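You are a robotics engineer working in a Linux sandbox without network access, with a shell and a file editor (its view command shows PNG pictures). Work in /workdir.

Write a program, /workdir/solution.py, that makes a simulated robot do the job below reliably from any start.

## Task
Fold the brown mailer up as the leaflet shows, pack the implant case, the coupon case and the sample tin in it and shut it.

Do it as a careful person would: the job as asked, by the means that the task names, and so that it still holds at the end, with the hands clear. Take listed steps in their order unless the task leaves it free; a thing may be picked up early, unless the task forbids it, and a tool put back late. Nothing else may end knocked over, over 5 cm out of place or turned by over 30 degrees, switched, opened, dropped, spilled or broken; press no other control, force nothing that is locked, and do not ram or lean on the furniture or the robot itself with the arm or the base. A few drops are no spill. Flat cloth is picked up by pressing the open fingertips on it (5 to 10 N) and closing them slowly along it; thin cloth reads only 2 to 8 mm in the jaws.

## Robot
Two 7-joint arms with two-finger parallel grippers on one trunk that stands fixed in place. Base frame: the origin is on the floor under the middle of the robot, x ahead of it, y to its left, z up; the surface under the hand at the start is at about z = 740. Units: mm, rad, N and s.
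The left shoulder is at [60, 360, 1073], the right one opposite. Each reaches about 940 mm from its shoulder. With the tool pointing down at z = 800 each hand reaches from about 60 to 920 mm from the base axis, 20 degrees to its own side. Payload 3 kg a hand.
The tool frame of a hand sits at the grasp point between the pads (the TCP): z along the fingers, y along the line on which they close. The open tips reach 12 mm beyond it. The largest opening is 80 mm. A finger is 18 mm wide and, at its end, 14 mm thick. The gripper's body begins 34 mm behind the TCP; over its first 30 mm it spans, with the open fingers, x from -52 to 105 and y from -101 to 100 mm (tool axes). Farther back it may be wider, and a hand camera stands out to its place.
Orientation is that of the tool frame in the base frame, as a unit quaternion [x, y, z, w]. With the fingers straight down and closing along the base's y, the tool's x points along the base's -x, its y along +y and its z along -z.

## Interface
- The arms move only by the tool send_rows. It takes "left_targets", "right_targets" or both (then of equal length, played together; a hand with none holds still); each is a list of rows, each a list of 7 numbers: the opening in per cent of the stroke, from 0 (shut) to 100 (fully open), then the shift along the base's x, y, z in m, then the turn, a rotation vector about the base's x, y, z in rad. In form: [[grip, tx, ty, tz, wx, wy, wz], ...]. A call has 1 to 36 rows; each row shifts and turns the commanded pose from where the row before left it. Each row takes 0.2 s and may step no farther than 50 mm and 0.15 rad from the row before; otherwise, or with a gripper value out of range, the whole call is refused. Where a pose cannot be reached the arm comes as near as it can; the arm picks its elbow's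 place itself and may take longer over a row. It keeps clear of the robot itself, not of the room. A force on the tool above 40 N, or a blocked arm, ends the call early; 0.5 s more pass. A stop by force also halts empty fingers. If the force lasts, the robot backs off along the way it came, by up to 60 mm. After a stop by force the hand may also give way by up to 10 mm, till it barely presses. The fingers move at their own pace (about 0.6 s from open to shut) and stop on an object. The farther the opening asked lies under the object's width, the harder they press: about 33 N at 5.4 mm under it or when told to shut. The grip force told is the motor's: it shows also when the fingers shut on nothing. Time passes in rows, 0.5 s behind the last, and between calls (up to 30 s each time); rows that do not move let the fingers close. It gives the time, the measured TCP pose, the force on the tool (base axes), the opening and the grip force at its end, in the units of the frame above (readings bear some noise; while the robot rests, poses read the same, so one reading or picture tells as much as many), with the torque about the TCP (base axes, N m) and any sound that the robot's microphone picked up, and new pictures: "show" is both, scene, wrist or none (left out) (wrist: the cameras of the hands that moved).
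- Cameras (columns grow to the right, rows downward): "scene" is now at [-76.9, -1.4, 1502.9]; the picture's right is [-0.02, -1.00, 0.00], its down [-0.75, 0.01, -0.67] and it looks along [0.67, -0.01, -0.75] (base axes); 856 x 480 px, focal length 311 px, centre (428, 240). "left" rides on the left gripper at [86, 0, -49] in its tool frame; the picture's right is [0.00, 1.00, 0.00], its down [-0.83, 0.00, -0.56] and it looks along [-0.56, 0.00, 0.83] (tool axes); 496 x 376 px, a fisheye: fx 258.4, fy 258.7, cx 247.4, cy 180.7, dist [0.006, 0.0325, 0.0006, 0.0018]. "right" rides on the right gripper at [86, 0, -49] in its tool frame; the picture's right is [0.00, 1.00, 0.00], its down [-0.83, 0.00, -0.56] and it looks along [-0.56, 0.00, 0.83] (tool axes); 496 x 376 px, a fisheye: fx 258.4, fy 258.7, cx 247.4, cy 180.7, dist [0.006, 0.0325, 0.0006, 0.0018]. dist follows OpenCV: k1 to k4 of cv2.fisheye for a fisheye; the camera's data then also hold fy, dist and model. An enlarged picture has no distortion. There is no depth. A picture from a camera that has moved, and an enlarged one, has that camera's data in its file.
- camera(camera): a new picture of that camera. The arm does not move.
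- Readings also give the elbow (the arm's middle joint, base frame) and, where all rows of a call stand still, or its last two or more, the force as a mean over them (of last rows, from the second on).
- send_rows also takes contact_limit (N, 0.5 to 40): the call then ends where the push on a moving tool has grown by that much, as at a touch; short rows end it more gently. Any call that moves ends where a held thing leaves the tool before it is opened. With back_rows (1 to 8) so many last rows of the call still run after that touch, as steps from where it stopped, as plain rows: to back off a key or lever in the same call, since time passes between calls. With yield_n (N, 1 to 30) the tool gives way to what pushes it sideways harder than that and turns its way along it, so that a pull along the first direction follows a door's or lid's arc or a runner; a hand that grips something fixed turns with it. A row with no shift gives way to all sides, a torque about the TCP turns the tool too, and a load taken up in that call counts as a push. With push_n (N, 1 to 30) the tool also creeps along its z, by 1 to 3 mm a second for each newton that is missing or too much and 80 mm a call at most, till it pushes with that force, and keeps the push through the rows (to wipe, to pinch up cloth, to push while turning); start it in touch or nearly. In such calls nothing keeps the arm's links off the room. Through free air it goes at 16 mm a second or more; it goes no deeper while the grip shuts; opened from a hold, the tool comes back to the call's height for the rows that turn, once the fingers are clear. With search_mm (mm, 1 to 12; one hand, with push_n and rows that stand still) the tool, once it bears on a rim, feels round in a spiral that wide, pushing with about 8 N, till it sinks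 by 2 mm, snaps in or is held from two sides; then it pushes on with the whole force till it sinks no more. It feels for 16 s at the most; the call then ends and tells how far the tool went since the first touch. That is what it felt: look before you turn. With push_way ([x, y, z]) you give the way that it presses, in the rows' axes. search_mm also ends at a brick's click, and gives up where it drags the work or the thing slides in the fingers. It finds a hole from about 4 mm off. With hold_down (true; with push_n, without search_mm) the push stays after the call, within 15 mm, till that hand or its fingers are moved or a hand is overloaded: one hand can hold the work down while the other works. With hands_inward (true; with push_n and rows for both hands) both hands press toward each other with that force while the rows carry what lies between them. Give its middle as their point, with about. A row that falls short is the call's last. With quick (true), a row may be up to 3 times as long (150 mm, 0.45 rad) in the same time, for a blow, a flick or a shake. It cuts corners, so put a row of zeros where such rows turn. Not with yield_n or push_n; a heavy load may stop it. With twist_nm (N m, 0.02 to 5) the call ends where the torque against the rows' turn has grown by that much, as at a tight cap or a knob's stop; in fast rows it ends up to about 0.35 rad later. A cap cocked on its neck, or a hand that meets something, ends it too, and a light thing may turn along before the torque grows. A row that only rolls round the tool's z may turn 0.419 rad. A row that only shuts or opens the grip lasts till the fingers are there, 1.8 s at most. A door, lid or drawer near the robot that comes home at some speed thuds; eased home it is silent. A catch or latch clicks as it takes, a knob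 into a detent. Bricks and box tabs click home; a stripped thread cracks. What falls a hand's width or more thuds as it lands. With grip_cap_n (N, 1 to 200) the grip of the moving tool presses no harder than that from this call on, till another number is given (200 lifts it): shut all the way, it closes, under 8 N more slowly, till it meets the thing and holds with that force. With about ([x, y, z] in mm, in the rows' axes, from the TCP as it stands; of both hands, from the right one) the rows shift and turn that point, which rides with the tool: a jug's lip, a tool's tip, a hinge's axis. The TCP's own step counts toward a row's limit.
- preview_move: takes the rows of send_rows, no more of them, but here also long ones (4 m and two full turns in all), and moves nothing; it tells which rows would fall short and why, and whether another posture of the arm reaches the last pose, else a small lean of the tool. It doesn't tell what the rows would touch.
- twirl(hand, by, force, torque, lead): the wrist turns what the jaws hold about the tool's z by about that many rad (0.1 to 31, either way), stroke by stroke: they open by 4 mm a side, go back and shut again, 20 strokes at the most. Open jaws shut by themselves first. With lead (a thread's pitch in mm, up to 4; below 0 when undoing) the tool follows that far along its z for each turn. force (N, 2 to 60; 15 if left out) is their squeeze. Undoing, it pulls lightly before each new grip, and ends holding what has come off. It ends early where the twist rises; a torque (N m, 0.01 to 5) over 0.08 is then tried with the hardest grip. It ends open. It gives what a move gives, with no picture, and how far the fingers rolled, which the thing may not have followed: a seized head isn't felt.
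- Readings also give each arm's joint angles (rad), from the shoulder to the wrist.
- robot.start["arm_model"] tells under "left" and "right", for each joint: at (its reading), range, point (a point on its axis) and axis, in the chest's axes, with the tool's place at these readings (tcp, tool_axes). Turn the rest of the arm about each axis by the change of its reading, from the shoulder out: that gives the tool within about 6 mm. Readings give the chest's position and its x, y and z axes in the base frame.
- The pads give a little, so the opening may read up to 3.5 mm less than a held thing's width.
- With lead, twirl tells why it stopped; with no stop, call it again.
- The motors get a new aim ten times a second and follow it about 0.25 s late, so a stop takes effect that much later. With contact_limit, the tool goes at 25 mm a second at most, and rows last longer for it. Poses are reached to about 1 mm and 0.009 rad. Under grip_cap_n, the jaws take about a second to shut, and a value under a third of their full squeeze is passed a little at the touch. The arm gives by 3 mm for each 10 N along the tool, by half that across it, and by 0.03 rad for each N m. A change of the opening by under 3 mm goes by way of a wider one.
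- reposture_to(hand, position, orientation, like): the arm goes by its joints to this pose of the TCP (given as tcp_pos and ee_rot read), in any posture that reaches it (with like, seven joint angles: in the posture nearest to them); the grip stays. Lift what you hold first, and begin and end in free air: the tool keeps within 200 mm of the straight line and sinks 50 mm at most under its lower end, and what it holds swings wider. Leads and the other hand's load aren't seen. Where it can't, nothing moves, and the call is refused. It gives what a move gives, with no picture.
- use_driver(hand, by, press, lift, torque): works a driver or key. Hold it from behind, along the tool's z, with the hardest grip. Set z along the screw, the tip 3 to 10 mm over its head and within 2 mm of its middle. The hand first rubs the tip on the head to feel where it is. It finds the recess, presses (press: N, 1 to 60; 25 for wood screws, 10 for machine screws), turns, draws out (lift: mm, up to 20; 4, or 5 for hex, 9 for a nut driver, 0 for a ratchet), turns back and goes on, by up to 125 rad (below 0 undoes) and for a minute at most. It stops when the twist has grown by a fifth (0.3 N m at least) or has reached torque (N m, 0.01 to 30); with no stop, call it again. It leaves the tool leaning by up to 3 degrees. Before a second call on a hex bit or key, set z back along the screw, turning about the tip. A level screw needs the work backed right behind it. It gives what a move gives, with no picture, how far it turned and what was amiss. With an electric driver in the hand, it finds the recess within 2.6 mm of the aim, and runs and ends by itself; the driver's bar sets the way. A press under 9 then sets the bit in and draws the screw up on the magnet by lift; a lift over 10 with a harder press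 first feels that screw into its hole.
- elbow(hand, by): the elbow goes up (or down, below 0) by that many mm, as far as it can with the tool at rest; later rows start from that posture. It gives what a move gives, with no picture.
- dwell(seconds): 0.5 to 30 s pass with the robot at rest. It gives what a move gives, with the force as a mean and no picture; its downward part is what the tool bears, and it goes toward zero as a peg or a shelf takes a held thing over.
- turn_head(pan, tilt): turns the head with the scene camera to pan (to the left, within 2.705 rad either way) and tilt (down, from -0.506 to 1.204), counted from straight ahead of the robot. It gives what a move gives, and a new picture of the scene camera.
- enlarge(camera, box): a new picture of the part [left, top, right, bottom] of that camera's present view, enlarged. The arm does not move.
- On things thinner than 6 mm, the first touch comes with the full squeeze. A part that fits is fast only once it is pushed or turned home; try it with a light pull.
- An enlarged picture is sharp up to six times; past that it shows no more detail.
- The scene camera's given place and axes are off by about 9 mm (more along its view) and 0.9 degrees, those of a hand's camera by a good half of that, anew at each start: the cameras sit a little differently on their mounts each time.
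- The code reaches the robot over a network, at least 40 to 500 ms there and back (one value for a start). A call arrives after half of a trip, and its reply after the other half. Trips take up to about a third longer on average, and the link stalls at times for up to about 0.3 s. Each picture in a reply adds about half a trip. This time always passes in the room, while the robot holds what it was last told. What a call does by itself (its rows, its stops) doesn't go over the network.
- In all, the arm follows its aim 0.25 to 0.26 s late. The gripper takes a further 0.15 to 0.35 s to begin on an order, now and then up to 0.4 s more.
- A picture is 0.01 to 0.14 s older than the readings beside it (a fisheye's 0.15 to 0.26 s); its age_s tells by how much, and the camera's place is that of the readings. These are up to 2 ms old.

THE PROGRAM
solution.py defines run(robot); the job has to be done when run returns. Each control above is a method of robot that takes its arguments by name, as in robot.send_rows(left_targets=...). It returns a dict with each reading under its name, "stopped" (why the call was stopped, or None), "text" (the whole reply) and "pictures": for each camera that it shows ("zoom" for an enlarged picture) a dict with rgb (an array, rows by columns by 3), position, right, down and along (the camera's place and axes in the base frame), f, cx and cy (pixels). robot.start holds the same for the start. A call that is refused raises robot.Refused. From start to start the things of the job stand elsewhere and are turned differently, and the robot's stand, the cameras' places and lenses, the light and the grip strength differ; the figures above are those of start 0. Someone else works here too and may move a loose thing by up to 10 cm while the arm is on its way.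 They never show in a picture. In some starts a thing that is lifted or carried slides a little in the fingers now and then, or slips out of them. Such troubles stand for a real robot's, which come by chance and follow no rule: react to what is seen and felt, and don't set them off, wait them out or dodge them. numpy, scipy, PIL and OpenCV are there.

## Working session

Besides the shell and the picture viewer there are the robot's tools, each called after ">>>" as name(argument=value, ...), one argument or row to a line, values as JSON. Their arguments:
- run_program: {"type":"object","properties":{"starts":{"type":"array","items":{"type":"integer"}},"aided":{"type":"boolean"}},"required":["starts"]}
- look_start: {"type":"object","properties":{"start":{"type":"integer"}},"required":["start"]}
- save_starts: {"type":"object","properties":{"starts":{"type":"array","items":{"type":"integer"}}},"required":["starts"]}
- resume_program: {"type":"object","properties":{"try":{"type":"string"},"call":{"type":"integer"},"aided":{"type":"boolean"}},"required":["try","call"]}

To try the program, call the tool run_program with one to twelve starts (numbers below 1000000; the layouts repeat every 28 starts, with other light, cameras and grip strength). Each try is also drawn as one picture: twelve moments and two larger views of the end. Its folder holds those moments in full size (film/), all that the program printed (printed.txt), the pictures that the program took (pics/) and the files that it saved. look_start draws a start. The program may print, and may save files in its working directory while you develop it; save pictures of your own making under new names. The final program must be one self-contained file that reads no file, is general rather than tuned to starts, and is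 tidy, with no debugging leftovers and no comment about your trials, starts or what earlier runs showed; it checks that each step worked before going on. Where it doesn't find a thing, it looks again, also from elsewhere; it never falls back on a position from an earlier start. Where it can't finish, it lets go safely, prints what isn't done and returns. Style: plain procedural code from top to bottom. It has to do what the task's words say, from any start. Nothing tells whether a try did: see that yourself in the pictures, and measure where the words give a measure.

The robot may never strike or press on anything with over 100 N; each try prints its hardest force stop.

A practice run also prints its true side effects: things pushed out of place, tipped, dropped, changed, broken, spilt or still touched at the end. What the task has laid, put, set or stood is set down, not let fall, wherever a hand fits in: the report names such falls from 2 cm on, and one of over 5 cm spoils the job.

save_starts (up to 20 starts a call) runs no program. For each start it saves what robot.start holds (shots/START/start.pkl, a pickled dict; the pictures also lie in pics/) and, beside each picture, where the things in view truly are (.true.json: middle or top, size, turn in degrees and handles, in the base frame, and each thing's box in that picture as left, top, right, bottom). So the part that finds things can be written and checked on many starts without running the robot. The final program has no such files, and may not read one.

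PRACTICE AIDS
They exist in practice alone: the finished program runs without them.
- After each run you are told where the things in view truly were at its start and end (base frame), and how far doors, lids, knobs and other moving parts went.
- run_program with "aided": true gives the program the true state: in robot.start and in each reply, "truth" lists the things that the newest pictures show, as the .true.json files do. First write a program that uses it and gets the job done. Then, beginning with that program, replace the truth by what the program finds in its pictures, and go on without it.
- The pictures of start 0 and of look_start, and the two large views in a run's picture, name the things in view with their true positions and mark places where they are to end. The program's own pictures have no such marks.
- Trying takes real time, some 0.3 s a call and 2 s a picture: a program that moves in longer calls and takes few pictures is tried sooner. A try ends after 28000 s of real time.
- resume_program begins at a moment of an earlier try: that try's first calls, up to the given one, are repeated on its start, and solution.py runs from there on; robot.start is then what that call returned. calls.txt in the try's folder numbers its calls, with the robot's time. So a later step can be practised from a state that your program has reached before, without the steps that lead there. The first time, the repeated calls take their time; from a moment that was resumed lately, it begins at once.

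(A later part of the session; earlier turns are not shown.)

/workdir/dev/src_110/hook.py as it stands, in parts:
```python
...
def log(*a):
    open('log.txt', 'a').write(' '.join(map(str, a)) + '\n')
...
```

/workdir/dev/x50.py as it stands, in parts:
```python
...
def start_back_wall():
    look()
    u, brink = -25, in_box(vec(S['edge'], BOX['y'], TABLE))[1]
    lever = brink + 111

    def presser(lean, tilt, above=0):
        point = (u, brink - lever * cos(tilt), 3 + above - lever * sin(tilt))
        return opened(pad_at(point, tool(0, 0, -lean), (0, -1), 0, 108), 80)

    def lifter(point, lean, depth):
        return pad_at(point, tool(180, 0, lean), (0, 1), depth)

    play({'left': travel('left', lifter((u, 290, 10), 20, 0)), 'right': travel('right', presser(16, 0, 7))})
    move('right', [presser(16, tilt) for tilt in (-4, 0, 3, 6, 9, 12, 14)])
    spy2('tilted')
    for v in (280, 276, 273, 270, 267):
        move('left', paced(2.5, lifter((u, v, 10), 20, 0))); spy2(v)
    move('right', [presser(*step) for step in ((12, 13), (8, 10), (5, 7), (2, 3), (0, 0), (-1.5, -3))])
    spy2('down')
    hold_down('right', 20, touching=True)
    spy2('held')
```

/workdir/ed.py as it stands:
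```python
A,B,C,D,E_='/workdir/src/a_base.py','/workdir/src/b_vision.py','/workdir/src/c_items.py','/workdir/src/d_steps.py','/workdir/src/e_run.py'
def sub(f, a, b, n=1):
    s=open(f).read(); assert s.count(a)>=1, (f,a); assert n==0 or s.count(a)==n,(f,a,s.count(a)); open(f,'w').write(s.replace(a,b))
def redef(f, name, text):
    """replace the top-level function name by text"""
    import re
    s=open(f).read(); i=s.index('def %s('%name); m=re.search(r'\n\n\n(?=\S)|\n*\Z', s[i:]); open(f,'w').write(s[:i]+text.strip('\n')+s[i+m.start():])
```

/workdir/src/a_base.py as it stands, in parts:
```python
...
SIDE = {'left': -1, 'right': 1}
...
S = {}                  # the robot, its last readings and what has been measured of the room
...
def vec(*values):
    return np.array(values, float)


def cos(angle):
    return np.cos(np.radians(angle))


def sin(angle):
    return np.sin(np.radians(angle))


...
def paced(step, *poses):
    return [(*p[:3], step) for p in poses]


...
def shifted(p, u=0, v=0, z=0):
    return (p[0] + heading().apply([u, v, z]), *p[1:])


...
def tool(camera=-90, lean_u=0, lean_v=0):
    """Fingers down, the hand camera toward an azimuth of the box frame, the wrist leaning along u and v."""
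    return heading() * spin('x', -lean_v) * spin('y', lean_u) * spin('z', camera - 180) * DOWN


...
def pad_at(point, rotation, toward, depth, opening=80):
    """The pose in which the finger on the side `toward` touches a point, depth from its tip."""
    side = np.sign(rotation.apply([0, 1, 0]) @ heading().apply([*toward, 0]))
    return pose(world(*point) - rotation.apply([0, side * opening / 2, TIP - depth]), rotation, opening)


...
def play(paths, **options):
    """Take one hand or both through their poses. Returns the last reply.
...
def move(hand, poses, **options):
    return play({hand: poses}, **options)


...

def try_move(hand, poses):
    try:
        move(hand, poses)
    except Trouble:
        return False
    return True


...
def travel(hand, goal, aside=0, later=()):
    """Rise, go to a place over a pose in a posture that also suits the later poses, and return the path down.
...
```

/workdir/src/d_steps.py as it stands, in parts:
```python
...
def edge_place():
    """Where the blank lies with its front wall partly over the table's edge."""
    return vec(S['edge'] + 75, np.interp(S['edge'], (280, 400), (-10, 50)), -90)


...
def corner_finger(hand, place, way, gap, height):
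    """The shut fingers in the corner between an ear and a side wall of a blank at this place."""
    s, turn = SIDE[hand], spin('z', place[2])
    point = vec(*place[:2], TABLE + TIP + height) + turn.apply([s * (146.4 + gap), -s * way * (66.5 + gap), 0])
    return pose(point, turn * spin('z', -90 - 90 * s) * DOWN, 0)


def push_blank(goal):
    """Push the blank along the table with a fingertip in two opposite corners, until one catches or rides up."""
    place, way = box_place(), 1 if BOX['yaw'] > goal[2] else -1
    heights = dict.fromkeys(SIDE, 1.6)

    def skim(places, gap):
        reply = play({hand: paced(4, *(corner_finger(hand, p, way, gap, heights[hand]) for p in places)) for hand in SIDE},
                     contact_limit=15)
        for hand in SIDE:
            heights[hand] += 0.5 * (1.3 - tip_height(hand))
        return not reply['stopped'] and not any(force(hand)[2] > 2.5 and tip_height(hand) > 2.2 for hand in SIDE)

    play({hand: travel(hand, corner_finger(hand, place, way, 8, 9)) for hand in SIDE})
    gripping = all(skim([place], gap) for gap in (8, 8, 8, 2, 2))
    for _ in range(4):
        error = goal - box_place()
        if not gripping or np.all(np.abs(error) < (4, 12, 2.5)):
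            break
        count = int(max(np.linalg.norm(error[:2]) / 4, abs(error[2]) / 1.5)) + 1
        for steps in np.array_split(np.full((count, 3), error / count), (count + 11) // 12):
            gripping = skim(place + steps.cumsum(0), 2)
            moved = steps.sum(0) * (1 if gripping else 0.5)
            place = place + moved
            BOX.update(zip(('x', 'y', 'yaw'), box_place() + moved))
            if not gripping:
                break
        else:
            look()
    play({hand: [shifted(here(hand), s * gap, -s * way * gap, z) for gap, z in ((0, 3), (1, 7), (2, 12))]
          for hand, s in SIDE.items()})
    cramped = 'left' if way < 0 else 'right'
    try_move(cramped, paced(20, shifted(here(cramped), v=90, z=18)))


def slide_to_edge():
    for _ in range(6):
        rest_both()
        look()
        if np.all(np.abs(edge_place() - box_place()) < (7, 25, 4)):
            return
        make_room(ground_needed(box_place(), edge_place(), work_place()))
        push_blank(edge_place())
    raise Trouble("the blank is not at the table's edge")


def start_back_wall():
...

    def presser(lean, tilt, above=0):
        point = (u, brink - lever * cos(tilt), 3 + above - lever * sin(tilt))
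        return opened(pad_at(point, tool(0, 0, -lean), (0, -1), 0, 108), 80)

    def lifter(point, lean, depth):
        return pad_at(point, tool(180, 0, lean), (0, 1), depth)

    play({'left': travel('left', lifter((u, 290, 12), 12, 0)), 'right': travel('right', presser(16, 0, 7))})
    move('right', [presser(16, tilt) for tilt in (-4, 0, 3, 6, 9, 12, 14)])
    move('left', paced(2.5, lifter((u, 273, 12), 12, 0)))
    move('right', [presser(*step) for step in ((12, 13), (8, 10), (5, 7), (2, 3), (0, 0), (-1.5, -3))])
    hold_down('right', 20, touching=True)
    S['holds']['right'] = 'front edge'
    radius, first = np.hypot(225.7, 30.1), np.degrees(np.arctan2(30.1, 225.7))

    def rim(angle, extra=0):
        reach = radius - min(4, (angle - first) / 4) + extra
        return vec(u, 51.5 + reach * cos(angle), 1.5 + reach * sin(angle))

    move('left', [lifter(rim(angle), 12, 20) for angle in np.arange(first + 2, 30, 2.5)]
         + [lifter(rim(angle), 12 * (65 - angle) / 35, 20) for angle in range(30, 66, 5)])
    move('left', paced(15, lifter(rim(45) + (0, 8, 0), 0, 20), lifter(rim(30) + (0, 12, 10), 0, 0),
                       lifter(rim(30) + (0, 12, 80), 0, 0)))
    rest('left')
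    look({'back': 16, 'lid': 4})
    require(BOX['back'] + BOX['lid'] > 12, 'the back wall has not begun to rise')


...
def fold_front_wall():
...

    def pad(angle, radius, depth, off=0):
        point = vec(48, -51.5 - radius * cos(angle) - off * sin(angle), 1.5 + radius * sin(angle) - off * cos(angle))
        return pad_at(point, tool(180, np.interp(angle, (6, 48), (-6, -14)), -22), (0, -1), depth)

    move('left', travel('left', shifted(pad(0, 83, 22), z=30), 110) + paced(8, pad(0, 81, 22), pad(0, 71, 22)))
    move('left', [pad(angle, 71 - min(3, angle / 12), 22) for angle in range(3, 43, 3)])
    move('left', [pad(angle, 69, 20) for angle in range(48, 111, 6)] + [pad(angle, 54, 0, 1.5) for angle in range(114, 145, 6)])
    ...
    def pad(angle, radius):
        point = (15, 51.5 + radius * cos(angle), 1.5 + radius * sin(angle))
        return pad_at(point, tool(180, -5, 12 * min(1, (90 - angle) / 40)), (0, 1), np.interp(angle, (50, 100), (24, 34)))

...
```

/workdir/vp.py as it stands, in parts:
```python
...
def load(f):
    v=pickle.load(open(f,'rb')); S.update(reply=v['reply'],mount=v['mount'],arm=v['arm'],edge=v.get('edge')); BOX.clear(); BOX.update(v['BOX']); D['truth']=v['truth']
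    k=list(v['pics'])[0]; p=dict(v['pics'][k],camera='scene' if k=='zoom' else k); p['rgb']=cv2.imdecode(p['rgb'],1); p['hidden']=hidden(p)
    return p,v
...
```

```bash
cd /workdir && W=260 ./lg 113_start88 2 3 | grep -v item | head -70; cat runs/115_start122/log.txt | cut -c1-250
```

```text
== step 2 slide the blank to the table's edge call 14 real 20
 share 0.85/439 at 414 38 -64 err u-1.5 v0.4 yaw-0.1 
#19 lies_under:951 |l [-248.3 125.4 61.7] F[-0.5 0.9 -0.2] w80.1 |r [400.9 -179.5 248. ] F[-0. 0.1 -0.2] w80
#20 lies_under:954 |l [-248.2 125.2 61.8] F[-0.4 -0.1 0.1] w80.1 |r [400.7 -179.3 247.9] F[0.8 -0. 0. ] w80
#21 lies_under:951 |l [-250.2 124.6 26.7] F[-0.6 -0.6 -0.5] w80.1 |r [400.8 -179.6 247.9] F[0.5 -0. -0.7] w80
#22 lies_under:954 |l [-250.3 124.8 26.8] F[-0. 0.1 -0.3] w80.1 |r [400.7 -179.4 247.9] F[0.1 -0.2 0. ] w80
#23 pick:977 |l [-250. 124.1 7.6] F[-0.5 -0.1 0.2] w80.1 |r [400.7 -179.4 247.9] F[-0.5 -0.1 -0.4] w80
#24 pick:978 |l [-250. 124.1 7.5] F[-0.7 -0. -0.4] w53.2 |r [400.6 -179.4 247.9] F[-0.1 0.9 0.6] w80
#25 pick:981 |l [-250. 123.9 33.1] F[0.5 0.1 -1.4] w53.2 |r [400.8 -179.3 247.8] F[0.1 -0.9 -0.6] w80
#26 carry_low:1006 |l [-358.4 170.7 33.8] F[-0.2 0.5 -0.2] w53.2 |r [400.8 -179.3 247.8] F[-0.5 -0.3 0.3] w80
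#27 set_aside:1042 |l [-358.2 169.9 18. ] F[0.4 -0.2 -0.8] w53.2 |r [400.8 -179.5 247.8] F[0.4 0.5 1.3] w80
#28 set_down:1011 |l [-357.6 171.1 7.6] F[-0.4 0.4 -0.6] w53.2 |r [400.6 -179.4 247.9] F[-0.3 0.4 -0.3] w80 > ["stopped in row 3 (left hand): the force on the tool changed by as much as was asked; the commanded pose now lies on the row's line, as far along as 
#29 set_down:1013 |l [-357.6 171. 7.6] F[0.2 0.4 0.1] w78.7 |r [400.6 -179.4 247.9] F[-0.7 0.6 -0.5] w80
#36 lies_under:951 |l [-317.6 173.2 248.2] F[0.5 -0.3 -0.7] w78.7 |r [267.5 -192.9 59.8] F[-0.4 -0.1 -0.4] w80
#37 lies_under:954 |l [-317.6 173.4 248.2] F[0. -0.4 0.3] w78.7 |r [267.6 -192.3 59.6] F[-0.5 0. -0.5] w80
#38 lies_under:951 |l [-317.5 173.3 248.1] F[0.3 0.2 0.5] w78.7 |r [268.6 -191.8 25.4] F[0.3 -0.1 0.2] w80
#39 lies_under:954 |l [-317.5 173.3 248.2] F[0. 0.1 0.1] w78.7 |r [268.5 -192. 25.6] F[-0.8 0.2 -0.3] w80
#40 pick:977 |l [-317.5 173.2 248.2] F[0.6 -0.4 0.4] w78.7 |r [267.7 -193.1 7. ] F[-0. -0.3 -0.1] w80
#41 pick:978 |l [-317.5 173.3 248.2] F[-0. 0.2 0. ] w78.7 |r [267.6 -193.1 7.1] F[-0. 0.4 0. ] w43.7
#42 pick:981 |l [-317.4 173.3 248.2] F[0.4 0.5 -0.1] w78.7 |r [268.1 -193.4 31.5] F[-0.1 0. -1.4] w43.7
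#43 carry_low:1006 |l [-317.7 173.5 248. ] F[0.5 0.4 -0.8] w78.7 |r [385.8 -82.5 31.9] F[-0.9 -1.2 -1.2] w43.7
#44 set_aside:1042 |l [-317.8 173.6 248. ] F[0.3 -0. -0.4] w78.7 |r [385.3 -82.5 16.8] F[0.4 0. -0.1] w43.7
#45 set_down:1011 |l [-317.7 173.5 248. ] F[-0.5 0.4 0.2] w78.7 |r [385.5 -82.3 9.4] F[-0.8 -0.6 1. ] w43.7 > ["stopped in row 3 (right hand): the force on the tool changed by as much as was asked; the commanded pose now lies on the row's line, as far along as
#46 set_down:1013 |l [-317.6 173.6 248. ] F[-1.1 -0. -0.8] w78.7 |r [385.6 -82.4 9.4] F[0.2 0.7 0.7] w68.6
#53 push_blank:1118 |l [-154.1 75.2 9.9] F[-0.1 0.9 -0.2] w0 |r [154. -75.1 8.9] F[-0.2 -0.6 -0.3] w0
#54 <genexpr>:1119 |l [-153.7 75.1 1.8] F[-0.5 -0.6 -0.3] w0 |r [155.1 -74.8 1.6] F[-0.4 -0.7 -0.3] w0
#55 <genexpr>:1119 |l [-153.8 74.9 1.9] F[1. 0.9 -0.5] w0 |r [154.9 -74.9 1.7] F[-1. -0.7 -0.5] w0
#56 <genexpr>:1119 |l [-153.8 74.9 1.9] F[0.2 -0.5 0.1] w0 |r [155. -74.9 1.6] F[-0. 0.4 0.2] w0
#57 <genexpr>:1119 |l [-147.8 68.9 0.7] F[-0.3 0.5 -0.7] w0 |r [149. -68.6 1.6] F[0.6 0.5 0.6] w0
#58 <genexpr>:1119 |l [-147.9 69.1 0.8] F[0.2 -0.3 0.4] w0 |r [149. -68.5 1. ] F[-0.2 -0.1 0.5] w0
#59 push_blank:1126 |l [-135.3 55.4 1.4] F[0.4 0.3 -0.9] w0 |r [137.8 -125. 2. ] F[0.4 0.1 -1.1] w0
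#60 push_blank:1126 |l [-136.6 60.9 1.3] F[-0.3 -0.3 0.3] w0 |r [149.3 -95. 0.6] F[0.3 0.5 -0.8] w0 > ["stopped in row 10 (left hand): the force on the tool changed by as much as was asked; the commanded pose now lies on the row's line, as far along as t"]
#61 push_blank:1134 |l [-146.7 69.3 12.7] F[0.3 0.2 -1.2] w0 |r [153.6 -68.5 12.4] F[-0.4 0.1 0.4] w0
#62 push_blank:1137 |l [-146.9 69.2 12.6] F[-0.4 0.4 -0.7] w0 |r [153.3 21.1 30.7] F[-0.6 -0.2 -0.3] w0
 share 0.85/433 at 372 10 -75 err u-2.1 v0.2 yaw-0.9 
#73 push_blank:1118 |l [-153.9 75.3 8.1] F[-0.5 -0.5 -0.3] w0 |r [153.9 -74.5 10.1] F[0.2 -0.8 -0.7] w0
#74 <genexpr>:1119 |l [-155. 75.5 1.3] F[-0.3 0.5 -0.1] w0 |r [154.2 -74.4 3. ] F[-0.7 0.9 0.1] w0
#75 <genexpr>:1119 |l [-154.9 75.4 1.5] F[-0.7 -0.4 -0.2] w0 |r [154. -74.6 2. ] F[0.5 0.8 0.2] w0
#76 <genexpr>:1119 |l [-154.8 75.6 2.6] F[-0.3 -0.3 -0.5] w0 |r [154.2 -74.3 1.1] F[0.3 -0.2 0.1] w0
#77 <genexpr>:1119 |l [-148.4 69.2 1.8] F[-0.6 0.3 0.3] w0 |r [148.2 -67.8 1.1] F[-0.4 0.1 0.4] w0
#78 <genexpr>:1119 |l [-148.5 69.3 1.8] F[0.3 0.2 -0.6] w0 |r [148.4 -67.8 1.1] F[0.1 -0. 0.8] w0
#79 push_blank:1126 |l [-135.4 59.6 0.5] F[0.3 -0.2 0.4] w0 |r [141.4 -115.3 0.5] F[0.4 -0. 0.9] w0
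#80 push_blank:1126 |l [-139. 63.8 0.7] F[-1. 1.2 -0.1] w0 |r [148.8 -90.2 0.3] F[1.2 -0.1 1. ] w0 > ["stopped in row 8 (left hand): the force on the tool changed by as much as was asked; the commanded pose now lies on the row's line, as far along as th"]
#81 push_blank:1134 |l [-149.6 69.5 12.1] F[0.6 0.5 -0.7] w0 |r [150.2 -68.6 12.3] F[-0.3 0.1 -0.7] w0
#82 push_blank:1137 |l [-149.6 69.6 12.1] F[0.3 0.3 -0.8] w0 |r [149.4 22.1 31. ] F[0.4 -0.4 -0.3] w0
 share 0.86/421 at 339 -7 -84 err u-2.3 v-0.4 yaw-0.8 
#93 push_blank:1118 |l [-155.3 77.1 41. ] F[-0. -0.2 -0.1] w0 |r [153.9 -75.2 58. ] F[0.5 0. 0.1] w0 > ['right : row 8 (row 8: joint 4 at its end (1 is at the shoulder); short by 16 mm and 0 rad)']
 !! a pose was out of reach
 !! TROUBLE a pose was out of reach
 share 0.85/427 at 339 -7 -84 err u-2.3 v-0.4 yaw-0.8 
 share 0.85/427 at 339 -7 -84 err u-2.4 v-0.5 yaw-0.8 
#105 push_blank:1118 |l [-154.5 74.8 47.3] F[0.1 -0. -0.1] w0 |r [154.3 -75.1 55.4] F[-1.2 0.3 0.3] w0 > ['right : row 25 (row 25: joint 4 at its end (1 is at the shoulder); short by 6 mm and 0 rad)']
#106 push_blank:1118 |l [-154.4 74. 40.9] F[0.1 -0.7 0. ] w0 |r [154.5 -75.1 55.4] F[-0.8 -0. 0.1] w0 > ["right : row 1 (row 1: the arm would meet the robot's body; short by 8 mm and 0 rad)"]
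 !! a pose was out of reach
 !! TROUBLE a pose was out of reach
 share 0.85/428 at 339 -7 -84 err u-2.3 v-0.4 yaw-0.8 
 share 0.85/427 at 339 -7 -84 err u-2.3 v-0.4 yaw-0.8 
#118 push_blank:1118 |l [-154.3 75.8 48.6] F[-0.1 0.3 -0.9] w0 |r [155.1 -74.8 54.1] F[-0.6 0.6 -0.7] w0 > ["right : row 25 (row 25: the arm would meet the robot's body; short by 6 mm and 0 rad)"]
#119 push_blank:1118 |l [-154.5 74.4 44. ] F[0.1 -0. -0.7] w0 |r [154.6 -75. 54.1] F[-0.4 -0.8 -0.7] w0 > ["right : row 1 (row 1: the arm would meet the robot's body; short by 7 mm and 0 rad)"]
 !! a pose was out of reach
 !! TROUBLE a pose was out of reach
 share 0.85/423 at 339 -7 -84 err u-2.3 v-0.5 yaw-0.8 
 !! a pose was out of reach
== step 3 start the back crease call 72 real 63
#73 t=120 look:705 enlarg 
     share 0.85/418 at 321 -10 -90 err u0.7 v-0.6 yaw0.7  
#74 t=124 start_back_wall:1831 repost |l [-24.6 252.5 227.8] F[ 0.3 -0.1 -0.2] w0.0 |r [390.4 107.3 247.9] F[-0.6  0.   0.4] w0.0
#75 t=129 start_back_wall:1831 repost |l [-24.9 252.3 228. ] F[-1.  -0.3  0.8] w0.0 |r [-25.1 -59.2 228.3] F[-0.5  0.7  0.1] w0.0
#76 t=132 start_back_wall:1831  |l [-24.3 253.4  23.5] F[-0.7  0.4  0. ] w79.6 |r [-22.6 -59.4  22.8] F[0.  0.8 0.3] w79.4
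#77 t=134 start_back_wall:1832  |l [-24.4 253.   23.8] F[ 0.1 -0.2  0.7] w79.6 |r [-24.8 -59.1   9.5] F[1.4 0.4 2.9] w79.3
#78 t=134 spy2:1817 enlarg 
     SPY tilted F=-5.2 B=-1.8 Lid=-0.4 T=0.0 [-0.3 -2.6 13. ] tilt 8 tuck [  0.1 247.4  39. ]
#79 t=136 start_back_wall:1835  |l [-24.4 242.5  24.5] F[ 0.2 -0.3  0.4] w79.6 |r [-24.8 -59.2   9.2] F[-0.2  1.6  1.7] w79.4
#80 t=136 spy2:1817 enlarg 
     SPY 280 F=-5.2 B=-2.0 Lid=-0.6 T=0.0 [-0.3 -2.6 14. ] tilt 8 tuck [  0.1 247.4  40. ]
#81 t=137 start_back_wall:1835  |l [-24.5 238.1  24.3] F[ 0.7 -0.2  0.3] w79.6 |r [-24.8 -59.2   9.2] F[ 0.5 -0.5  2.2] w79.5
#82 t=137 spy2:1817 enlarg 
     SPY 276 F=-5.2 B=-2.0 Lid=-0.6 T=-0.0 [-0.3 -2.6 13. ] tilt 8 tuck [  0.1 247.4  40. ]
#83 t=138 start_back_wall:1835  |l [-25.6 235.9  24. ] F[0.6 1.6 0.8] w79.6 |r [-24.8 -59.2   9.2] F[1.  0.2 2.1] w79.5
#84 t=138 spy2:1817 enlarg 
     SPY 273 F=-5.2 B=-2.0 Lid=-0.6 T=-0.0 [-0.3 -2.6 14. ] tilt 8 tuck [  0.1 247.4  40. ]
#85 t=139 start_back_wall:1835  |l [-25.7 233.3  24.2] F[-0.7  0.2  0.2] w79.6 |r [-24.8 -59.2   9.2] F[-1.2  0.3  2.1] w79.5
#86 t=139 spy2:1817 enlarg 
     SPY 270 F=-5.2 B=-2.0 Lid=-0.6 T=-0.0 [-0.3 -2.6 13. ] tilt 8 tuck [  0.1 247.4  40. ]
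#87 t=141 start_back_wall:1835  |l [-24.3 229.2  23.4] F[-0.3 -0.3 -0.7] w79.6 |r [-24.8 -59.2   9.2] F[0.7 1.1 1.8] w79.5
#88 t=141 spy2:1817 enlarg 
     SPY 267 F=-5.2 B=-2.0 Lid=-0.6 T=-0.0 [-0.3 -2.6 13. ] tilt 8 tuck [  0.1 247.4  40. ]
#89 t=143 start_back_wall:1836  |l [-24.6 228.9  23.1] F[-0.5  0.  -0.5] w79.6 |r [-25.1 -57.1   3.8] F[ 0.9 -0.   3. ] w79.7
#90 t=143 spy2:1817 enlarg 
     SPY down F=0.4 B=4.2 Lid=3.4 T=0.6 [-0.3 -1.6  1. ] tilt 0 tuck [  0.1 248.4  24. ]
#91 t=144 start_back_wall:1838  |l [-24.5 228.7  23.3] F[-0.8  0.1  0. ] w79.9 |r [-25.5 -56.6   2.7] F[ 4.1 -2.7 21.5] w79.4
#92 t=144 spy2:1817 enlarg 
     SPY held F=-0.1 B=4.3 Lid=3.4 T=0.6 [-0.3 -1.6  1. ] tilt 0 tuck [  0.1 248.4  24. ]
== step 4 fold the front wall call 92 real 81
#93 t=146 let_go:466  |l [-25.5 229.3  35.2] F[0.3 0.3 0. ] w79.5 |r [-25.5 -56.6   2.7] F[ 5.9 -2.  21.7] w79.4
#94 t=148 rise:403  |l [-26.7 229.7 229.7] F[-0.5  0.2  0.3] w79.5 |r [-25.5 -56.6   2.7] F[ 5.  -2.7 20.2] w79.4
#95 t=151 rest:474 repost |l [-410.2  111.6  247.6] F[-0.7 -0.1  0.8] w79.5 |r [-25.6 -56.6   2.7] F[ 1.8 -4.  19.1] w79.2
#96 t=152 let_go:462  |l [-410.1  112.   247.6] F[ 0.9 -0.6  0.5] w79.5 |r [-25.3 -56.8   3.9] F[-0.1 -1.4  3.4] w79.4
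#97 t=154 let_go:466  |l [-410.2  112.   247.5] F[ 0.   0.  -0.1] w79.5 |r [-23.1 -58.5  14.7] F[0.1 0.1 0.3] w79.8
#98 t=156 rise:403  |l [-410.1  112.1  247.5] F[-0.7 -0.8  0.1] w79.5 |r [-23.4 -57.8 226.9] F[ 0.1  0.6 -0.9] w79.8
#99 t=163 rest:474 repost |l [-409.9  112.   247.7] F[ 0.3 -0.   0.1] w79.5 |r [390.  107.  247.7] F[ 0.6 -0.1 -0.1] w79.8
```

```bash
cd /workdir && cat > /tmp/st.py <<'E'
import glob,pickle,re
for d in sorted(glob.glob('runs/1[01]*')):
    try: s=pickle.load(open(d+'/state_03.pkl','rb')); s4=pickle.load(open(d+'/state_04.pkl','rb'))
    except Exception as e: continue
    L=open(d+'/log.txt').read()
    seg=L.split('== step 3')[1].split('== step 4')[0] if '== step 3' in L else ''
    sh=re.findall(r'share.*',seg)
    seg4=L.split('== step 4')[1].split('== step 5')[0] if '== step 4' in L else ''
    print(d[5:], 'edge %.0f'%s['S']['edge'], 'dx %.1f'%(s['BOX']['x']-s['S']['edge']), 'after %.1f'%(s4['BOX']['x']-s['S']['edge']), sh[-1][sh[-1].find('yaw'):] if sh else '', seg.count('!! T'), seg4.count('!! T'), seg4.count('out of reach')+seg4.count('would meet'))
E
python3 - < /tmp/st.py
```

```text
101_start0 edge 396 dx 76.9 after 78.0 yaw-0.2  B=20/19 0 0 0
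101_start1 edge 245 dx 75.8 after 75.8 yaw-0.3  B=20/20 0 0 0
101_start10 edge 245 dx 74.3 after 75.1 yaw-0.3  B=19/18 0 0 0
101_start11 edge 348 dx 78.7 after 74.6 yaw-0.6  B=12/12 0 0 0
101_start12 edge 296 dx 76.7 after 77.0 yaw-0.1  B=20/19 0 0 0
101_start2 edge 295 dx 74.8 after 73.7 yaw0.1  B=20/18 0 0 0
101_start3 edge 346 dx 74.7 after 74.9 yaw0.1  B=20/20 0 0 0
101_start4 edge 246 dx 76.3 after 72.1 yaw-0.3  B=13/14 0 0 2
101_start5 edge 295 dx 75.4 after 75.1 yaw-0.7  B=20/19 0 0 0
101_start6 edge 295 dx 76.3 after 77.6 yaw-0.1  B=20/20 0 0 0
101_start7 edge 346 dx 76.0 after 75.4 yaw0.1  B=20/19 0 0 0
101_start8 edge 295 dx 77.5 after 77.9 yaw-0.4  B=20/19 0 0 0
107_start29 edge 245 dx 75.7 after 76.2 yaw0.5  B=20/20 0 0 0
107_start30 edge 295 dx 74.4 after 73.9 yaw0.3  B=20/20 0 0 0
107_start31 edge 345 dx 74.9 after 74.8 yaw-0.1  B=20/19 0 0 0
107_start32 edge 245 dx 75.8 after 76.1 yaw-0.3  B=19/19 0 0 0
107_start33 edge 296 dx 75.3 after 75.2 yaw0.0  B=21/20 0 0 0
107_start34 edge 296 dx 77.5 after 78.2 yaw0.4  B=20/20 0 0 0
107_start36 edge 295 dx 74.8 after 74.4 yaw0.7  B=19/19 0 0 0
107_start37 edge 245 dx 74.3 after 75.3 yaw0.0  B=20/19 0 0 0
107_start38 edge 245 dx 74.7 after 73.7 yaw0.1  B=19/19 0 0 0
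107_start39 edge 345 dx 78.8 after 78.4 yaw-0.3  B=20/19 0 0 0
109_start28 edge 396 dx 78.5 after 78.5 yaw-0.0  B=20/21 0 0 0
109_start30 edge 296 dx 79.1 after 79.9 yaw0.4  B=20/19 oL=5/0 eFR=4/0 0 0 0
109_start34 edge 296 dx 77.3 after 78.0 yaw0.2  B=20/20 0 0 0
109_start35 edge 344 dx 78.8 after 79.1 yaw0.4  B=21/19 0 0 0
109_start41 edge 345 dx 75.5 after 76.6 yaw0.0  B=22/21 0 0 0
109_start57 edge 245 dx 78.4 after 77.9 yaw-0.2  B=19/18 0 0 0
109_start59 edge 346 dx 78.6 after 77.8 yaw-0.6  B=19/18 0 0 0
109_start60 edge 245 dx 75.8 after 76.3 yaw0.2  B=20/19 0 0 0
109_start65 edge 244 dx 74.8 after 76.5 yaw-0.7  B=19/19 0 0 0
109_start66 edge 245 dx 74.7 after 75.4 yaw-0.1  B=20/19 0 0 0
109_start67 edge 346 dx 76.4 after 75.9 yaw0.5  B=20/19 0 0 0
110_start40 edge 295 dx 76.4 after 76.6 yaw-0.3  B=20/19 0 0 0
110_start56 edge 395 dx 76.7 after 76.0 yaw0.5  B=19/19 0 0 0
110_start58 edge 296 dx 75.6 after 76.0 yaw-0.5  B=20/19 0 0 0
110_start61 edge 295 dx 74.9 after 75.0 yaw-0.1  B=20/19 0 0 0
110_start62 edge 296 dx 76.2 after 75.7 yaw0.5  B=19/19 0 0 0
110_start64 edge 296 dx 76.8 after 77.7 yaw0.5  B=20/20 0 0 0
110_start65 edge 244 dx 75.6 after 76.6 yaw-0.5  B=19/19 0 0 0
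110_start68 edge 296 dx 75.6 after 75.9 yaw0.3  B=20/19 0 0 0
111_start84 edge 394 dx 77.0 after 78.4 yaw-0.1  B=21/21 0 0 0
111_start85 edge 245 dx 77.7 after 78.1 yaw0.1  B=20/20 0 0 0
111_start86 edge 295 dx 77.6 after 77.8 yaw-0.1  B=20/19 0 0 0
111_start87 edge 346 dx 75.4 after 75.2 yaw-0.0  B=20/19 0 0 0
111_start88 edge 245 dx 75.3 after 75.6 yaw-0.9  B=19/19 0 0 0
111_start89 edge 295 dx 75.8 after 75.1 yaw0.1  B=19/18 0 0 0
111_start90 edge 294 dx 76.9 after 76.9 yaw0.3  B=20/19 0 0 0
111_start91 edge 345 dx 78.4 after 78.6 yaw-1.0  B=20/19 0 0 0
111_start92 edge 297 dx 75.9 after 71.0 yaw0.1  B=11/12 0 0 0
111_start93 edge 246 dx 74.8 after 75.3 yaw-0.0  B=20/19 0 0 0
111_start95 edge 345 dx 78.7 after 78.2 yaw-0.2  B=20/19 0 0 0
113_start122 edge 245 dx 74.6 after 69.2 yaw0.1  B=5/6 0 3 17
113_start93 edge 246 dx 74.5 after 73.7 yaw-0.1  B=19/18 0 0 0
113_start94 edge 245 dx 74.9 after 73.6 yaw0.3  B=19/18 0 0 2
113_start96 edge 296 dx 75.0 after 74.9 yaw0.2  B=20/19 0 0 0
113_start97 edge 345 dx 76.0 after 76.7 yaw0.2  B=20/19 0 0 0
115_start122 edge 245 dx 74.6 after 75.3 yaw0.7   0 0 0
```

```bash
cd /workdir && cp -r src dev/src_115 && cat > /tmp/e.py <<'E'
exec(open('ed.py').read())
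sub(D,"""    return vec(S['edge'] + 75, np.interp""","""    return vec(max(S['edge'] + 75, 323), np.interp""")
sub(D,"""    heights = dict.fromkeys(SIDE, 1.6)
""","""    heights, cramped = dict.fromkeys(SIDE, 1.6), 'left' if way < 0 else 'right'
""")
sub(D,"""    play({hand: travel(hand, corner_finger(hand, place, way, 8, 9)) for hand in SIDE})
""","""    def approach(hand):
        corner = corner_finger(hand, place, way, 8, 9)
        return travel(hand, shifted(corner, v=90, z=21)) + paced(20, corner) if hand == cramped else travel(hand, corner)

    play({hand: approach(hand) for hand in SIDE})
""")
sub(D,"""    cramped = 'left' if way < 0 else 'right'
    try_move""","""    try_move""")
sub(D,"""< (7, 25, 4)):""","""< (5.5, 25, 4)):""")
sub(D,"""lifter((u, 290, 12), 12, 0))""","""lifter((u, 290, 10), 20, 0))""")
sub(D,"""lifter((u, 273, 12), 12, 0)))""","""lifter((u, 270.5, 10), 20, 0)))""")
sub(D,"""np.hypot(225.7, 30.1), np.degrees(np.arctan2(30.1, 225.7))""","""np.hypot(226, 27.3), np.degrees(np.arctan2(27.3, 226))""")
sub(D,"""    def rim(angle, extra=0):
        reach = radius - min(4, (angle - first) / 4) + extra
""","""    def rim(angle):
        reach = radius - min(4, (angle - first) / 4)
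""")
sub(D,"""    move('left', [lifter(rim(angle), 12, 20) for angle in np.arange(first + 2, 30, 2.5)]
         + [lifter(rim(angle), 12 * (65 - angle) / 35, 20) for angle in range(30, 66, 5)])
""","""    move('left', [lifter(rim(angle), np.interp(angle, (first, 22, 30, 65), (20, 12, 12, 0)), 20)
                  for angle in (*np.arange(first + 2, 30, 2.5), *range(30, 66, 5))])
""")
sub(D,"""    def pad(angle, radius, depth, off=0):
        point = vec(48, -51.5 - radius * cos(angle) - off * sin(angle), 1.5 + radius * sin(angle) - off * cos(angle))
        return pad_at(point, tool(180, np.interp(angle, (6, 48), (-6, -14)), -22), (0, -1), depth)

    move('left', travel('left', shifted(pad(0, 83, 22), z=30), 110) + paced(8, pad(0, 81, 22), pad(0, 71, 22)))
""","""    def pad(angle, radius, depth, off=0, lean=-22):
        point = vec(48, -51.5 - radius * cos(angle) - off * sin(angle), 1.5 + radius * sin(angle) - off * cos(angle))
        return pad_at(point, tool(180, np.interp(angle, (6, 48), (-6, -14)), lean), (0, -1), depth)

    beyond = pad(0, 78.5, 22, lean=-12)
    move('left', travel('left', shifted(beyond, z=30), 110, [pad(0, 71, 22)]) + paced(8, beyond) + paced(4, pad(0, 71, 22)))
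""")
E
python3 - < /tmp/e.py && ./mk hook stop=5
```

```text
(no output)
```

>>> run_program(
  starts=[88,122,121,113,112,92,95,123,116,150],
  aided=true,
)

```text
start 88: the program ran to its end; ended at 272 s after 140 calls; force stops 0; side effects: none; picture: runs/116_start88/film.png
truly, at the start (base frame, mm): brown mailer middle [414.0, 40.0, 741.0], turned -64.0 degrees; implant case middle [417.0, 318.0, 749.0], turned -158.0 degrees; brown mailer inside top [418.0, 41.0, 743.0], turned -64.0 degrees; coupon case middle [356.0, -284.0, 748.0], turned 89.0 degrees; sample tin middle [401.0, -400.0, 749.0], turned -127.0 degrees; brown mailer lid middle [568.0, 114.0, 741.0], turned to -0.0 degrees (shut 90.0, open 0.0); brown mailer tuck flap middle [640.0, 149.0, 741.0], turned to -0.0 degrees (shut 90.0, open 0.0); brown mailer back wall middle [492.0, 77.0, 741.0], turned to -0.0 degrees (shut 90.0, open 0.0); brown mailer right lid wing middle [614.0, 17.0, 741.0], turned to 0.0 degrees (shut 90.0, open 0.0); brown mailer left lid wing middle [520.0, 210.0, 741.0], turned to 0.0 degrees (shut 90.0, open 0.0); brown mailer right inner wall middle [502.0, -143.0, 741.0], turned to -0.0 degrees (shut 90.0, open 0.0); brown mailer right back ear middle [539.0, -25.0, 741.0], turned to 0.0 degrees (shut 90.0, open 0.0); brown mailer left back ear middle [441.0, 178.0, 741.0], turned to 0.0 degrees (shut 90.0, open 0.0); leaflet middle [827.0, 6.0, 873.0], turned -96.0 degrees; brown mailer right wall top middle [486.0, -110.0, 741.0], turned to -0.0 degrees (shut 90.0, open 0.0); brown mailer right front ear middle [387.0, -98.0, 741.0], turned to -0.0 degrees (shut 90.0, open 0.0)
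truly, at the end (base frame, mm): brown mailer middle [325.0, -9.0, 742.0], turned -91.0 degrees; implant case middle [412.0, 435.0, 749.0], turned -180.0 degrees; brown mailer inside top [329.0, -9.0, 743.0], turned -91.0 degrees; coupon case middle [514.0, -344.0, 748.0], turned 0.0 degrees; sample tin middle [401.0, -400.0, 749.0], turned -127.0 degrees; brown mailer right lid wing middle [464.0, -118.0, 820.0], turned to 0.2 degrees (shut 90.0, open 0.0); brown mailer right inner wall middle [323.0, -212.0, 742.0], turned to 0.0 degrees (shut 90.0, open 0.0); brown mailer left inner wall middle [328.0, 194.0, 742.0], turned to -0.0 degrees (shut 90.0, open 0.0); brown mailer left lid wing middle [466.0, 97.0, 820.0], turned to 0.0 degrees (shut 90.0, open 0.0); brown mailer right wall top middle [324.0, -175.0, 742.0], turned to 0.4 degrees (shut 90.0, open 0.0); brown mailer right back ear middle [400.0, -122.0, 764.0], turned to 1.3 degrees (shut 90.0, open 0.0); brown mailer left wall top middle [327.0, 157.0, 742.0], turned to 0.0 degrees (shut 90.0, open 0.0); brown mailer left back ear middle [403.0, 103.0, 764.0], turned to 1.2 degrees (shut 90.0, open 0.0); brown mailer right outer wall middle [324.0, -137.0, 742.0], turned to -0.0 degrees (shut 90.0, open 0.0); brown mailer left outer wall middle [327.0, 119.0, 742.0], turned to 0.1 degrees (shut 90.0, open 0.0); brown mailer right front ear middle [266.0, -120.0, 774.0], turned to -14.5 degrees (shut 90.0, open 0.0)
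truly, parts that move: brown mailer lid turns from 90 (shut) to 0 (open) degrees: -0 at the start, -0.2 to 11.6 on the way, 0.8 at the end; brown mailer tuck flap turns from 90 (shut) to 0 (open) degrees: -0 at the start, -0 to 4.1 on the way, 1.4 at the end; brown mailer back wall turns from 90 (shut) to 0 (open) degrees: -0 at the start, -1.5 to 98.7 on the way, 41.5 at the end; brown mailer right lid wing turns from 90 (shut) to 0 (open) degrees: 0 at the start, 0 to 0.2 on the way, 0.2 at the end; brown mailer left lid wing turns from 90 (shut) to 0 (open) degrees: 0 at the start, 0 to 0 on the way, 0 at the end; brown mailer right inner wall turns from 90 (shut) to 0 (open) degrees: -0 at the start, -0 to 0.1 on the way, 0 at the end; brown mailer right back ear turns from 90 (shut) to 0 (open) degrees: 0 at the start, 0 to 1.4 on the way, 1.3 at the end; brown mailer left back ear turns from 90 (shut) to 0 (open) degrees: 0 at the start, 0 to 1.4 on the way, 1.2 at the end
Not done: I could not fold the back wall (dev stop), nor do the steps after it.

start 122: the program ran to its end; ended at 283 s after 156 calls; force stops 2, the hardest at 40 N; side effects: none; picture: runs/116_start122/film.png
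truly, at the start (base frame, mm): brown mailer middle [368.0, -82.0, 741.0], turned -82.0 degrees; implant case middle [515.0, 245.0, 749.0], turned 65.0 degrees; brown mailer inside top [372.0, -82.0, 743.0], turned -82.0 degrees; coupon case middle [310.0, -315.0, 748.0], turned 10.0 degrees; sample tin middle [475.0, -467.0, 749.0], turned -140.0 degrees; brown mailer left lid wing middle [523.0, 47.0, 741.0], turned to 0.0 degrees (shut 90.0, open 0.0); brown mailer left back ear middle [437.0, 41.0, 741.0], turned to 0.0 degrees (shut 90.0, open 0.0); brown mailer right inner wall middle [395.0, -283.0, 741.0], turned to -0.0 degrees (shut 90.0, open 0.0); brown mailer lid middle [537.0, -60.0, 741.0], turned to -0.0 degrees (shut 90.0, open 0.0); brown mailer right wall top middle [390.0, -247.0, 741.0], turned to -0.0 degrees (shut 90.0, open 0.0); brown mailer back wall middle [454.0, -71.0, 741.0], turned to -0.0 degrees (shut 90.0, open 0.0); brown mailer tuck flap middle [617.0, -49.0, 741.0], turned to -0.0 degrees (shut 90.0, open 0.0); brown mailer right outer wall middle [385.0, -209.0, 741.0], turned to -0.0 degrees (shut 90.0, open 0.0); brown mailer left outer wall middle [352.0, 45.0, 741.0], turned to -0.0 degrees (shut 90.0, open 0.0); brown mailer right back ear middle [467.0, -183.0, 741.0], turned to 0.0 degrees (shut 90.0, open 0.0); brown mailer left wall top middle [347.0, 82.0, 741.0], turned to -0.0 degrees (shut 90.0, open 0.0)
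truly, at the end (base frame, mm): brown mailer middle [323.0, -11.0, 742.0], turned -90.0 degrees; implant case middle [506.0, 359.0, 749.0], turned -1.0 degrees; brown mailer inside top [327.0, -11.0, 743.0], turned -90.0 degrees; coupon case middle [507.0, -345.0, 748.0], turned -1.0 degrees; sample tin middle [475.0, -467.0, 749.0], turned -140.0 degrees; brown mailer right lid wing middle [463.0, -119.0, 820.0], turned to 0.0 degrees (shut 90.0, open 0.0); brown mailer right inner wall middle [323.0, -214.0, 742.0], turned to -0.0 degrees (shut 90.0, open 0.0); brown mailer left inner wall middle [324.0, 192.0, 742.0], turned to -0.0 degrees (shut 90.0, open 0.0); brown mailer left lid wing middle [464.0, 96.0, 820.0], turned to 0.0 degrees (shut 90.0, open 0.0); brown mailer right wall top middle [323.0, -177.0, 742.0], turned to 1.3 degrees (shut 90.0, open 0.0); brown mailer right back ear middle [399.0, -124.0, 764.0], turned to 1.3 degrees (shut 90.0, open 0.0); brown mailer left wall top middle [324.0, 155.0, 742.0], turned to 0.0 degrees (shut 90.0, open 0.0); brown mailer left back ear middle [400.0, 101.0, 763.0], turned to 0.2 degrees (shut 90.0, open 0.0); brown mailer right outer wall middle [323.0, -139.0, 742.0], turned to -0.0 degrees (shut 90.0, open 0.0); brown mailer right front ear middle [265.0, -123.0, 774.0], turned to -13.4 degrees (shut 90.0, open 0.0); brown mailer left outer wall middle [324.0, 117.0, 742.0], turned to 0.0 degrees (shut 90.0, open 0.0)
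truly, parts that move: brown mailer left lid wing turns from 90 (shut) to 0 (open) degrees: 0 at the start, 0 to 0 on the way, 0 at the end; brown mailer left back ear turns from 90 (shut) to 0 (open) degrees: 0 at the start, 0 to 0.2 on the way, 0.2 at the end; brown mailer right inner wall turns from 90 (shut) to 0 (open) degrees: -0 at the start, -0 to -0 on the way, -0 at the end; brown mailer lid turns from 90 (shut) to 0 (open) degrees: -0 at the start, -0.1 to 10.9 on the way, 0.8 at the end; brown mailer right wall top turns from 90 (shut) to 0 (open) degrees: -0 at the start, -0 to 2.4 on the way, 1.3 at the end; brown mailer back wall turns from 90 (shut) to 0 (open) degrees: -0 at the start, -1.1 to 97.8 on the way, 41.3 at the end; brown mailer tuck flap turns from 90 (shut) to 0 (open) degrees: -0 at the start, -0 to 4 on the way, 1.4 at the end; brown mailer right outer wall turns from 90 (shut) to 0 (open) degrees: -0 at the start, -0.2 to 2.3 on the way, -0 at the end
Not done: I could not fold the back wall (dev stop), nor do the steps after it.

start 121: the program ran to its end; ended at 307 s after 141 calls; force stops 0; side effects: none; picture: runs/116_start121/film.png
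truly, at the start (base frame, mm): brown mailer middle [425.0, 162.0, 741.0], turned -115.0 degrees; implant case middle [338.0, 437.0, 749.0], turned 158.0 degrees; brown mailer inside top [428.0, 160.0, 743.0], turned -115.0 degrees; coupon case middle [438.0, -238.0, 748.0], turned 98.0 degrees; sample tin middle [481.0, -112.0, 749.0], turned -25.0 degrees; brown mailer left inner wall middle [510.0, 346.0, 741.0], turned to -0.0 degrees (shut 90.0, open 0.0); brown mailer left wall top middle [495.0, 313.0, 741.0], turned to -0.0 degrees (shut 90.0, open 0.0); brown mailer left outer wall middle [479.0, 278.0, 741.0], turned to -0.0 degrees (shut 90.0, open 0.0); brown mailer left front ear middle [396.0, 300.0, 741.0], turned to -0.0 degrees (shut 90.0, open 0.0); brown mailer left back ear middle [549.0, 229.0, 741.0], turned to 0.0 degrees (shut 90.0, open 0.0); brown mailer right lid wing middle [533.0, -7.0, 741.0], turned to 0.0 degrees (shut 90.0, open 0.0); brown mailer front wall middle [347.0, 198.0, 741.0], turned to 0.0 degrees (shut 90.0, open 0.0); brown mailer left lid wing middle [624.0, 188.0, 741.0], turned to 0.0 degrees (shut 90.0, open 0.0); brown mailer right back ear middle [454.0, 24.0, 741.0], turned to 0.0 degrees (shut 90.0, open 0.0); brown mailer back wall middle [503.0, 126.0, 741.0], turned to -0.0 degrees (shut 90.0, open 0.0); brown mailer right inner wall middle [339.0, -22.0, 741.0], turned to -0.0 degrees (shut 90.0, open 0.0)
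truly, at the end (base frame, mm): brown mailer middle [327.0, -10.0, 742.0], turned -90.0 degrees; implant case middle [338.0, 437.0, 749.0], turned 158.0 degrees; brown mailer inside top [331.0, -10.0, 743.0], turned -90.0 degrees; coupon case middle [431.0, -360.0, 748.0], turned 0.0 degrees; sample tin middle [571.0, -316.0, 749.0], turned -26.0 degrees; brown mailer right inner wall middle [325.0, -213.0, 742.0], turned to 0.1 degrees (shut 90.0, open 0.0); brown mailer right lid wing middle [465.0, -119.0, 821.0], turned to 0.0 degrees (shut 90.0, open 0.0); brown mailer left inner wall middle [329.0, 193.0, 742.0], turned to 0.0 degrees (shut 90.0, open 0.0); brown mailer left lid wing middle [467.0, 96.0, 821.0], turned to 0.2 degrees (shut 90.0, open 0.0); brown mailer right wall top middle [325.0, -176.0, 742.0], turned to 0.7 degrees (shut 90.0, open 0.0); brown mailer right back ear middle [402.0, -123.0, 764.0], turned to 1.3 degrees (shut 90.0, open 0.0); brown mailer left wall top middle [328.0, 156.0, 742.0], turned to 0.0 degrees (shut 90.0, open 0.0); brown mailer left back ear middle [404.0, 102.0, 763.0], turned to 0.2 degrees (shut 90.0, open 0.0); brown mailer right outer wall middle [326.0, -138.0, 742.0], turned to -0.0 degrees (shut 90.0, open 0.0); brown mailer right front ear middle [268.0, -122.0, 774.0], turned to -12.3 degrees (shut 90.0, open 0.0); brown mailer left outer wall middle [328.0, 118.0, 742.0], turned to 0.0 degrees (shut 90.0, open 0.0)
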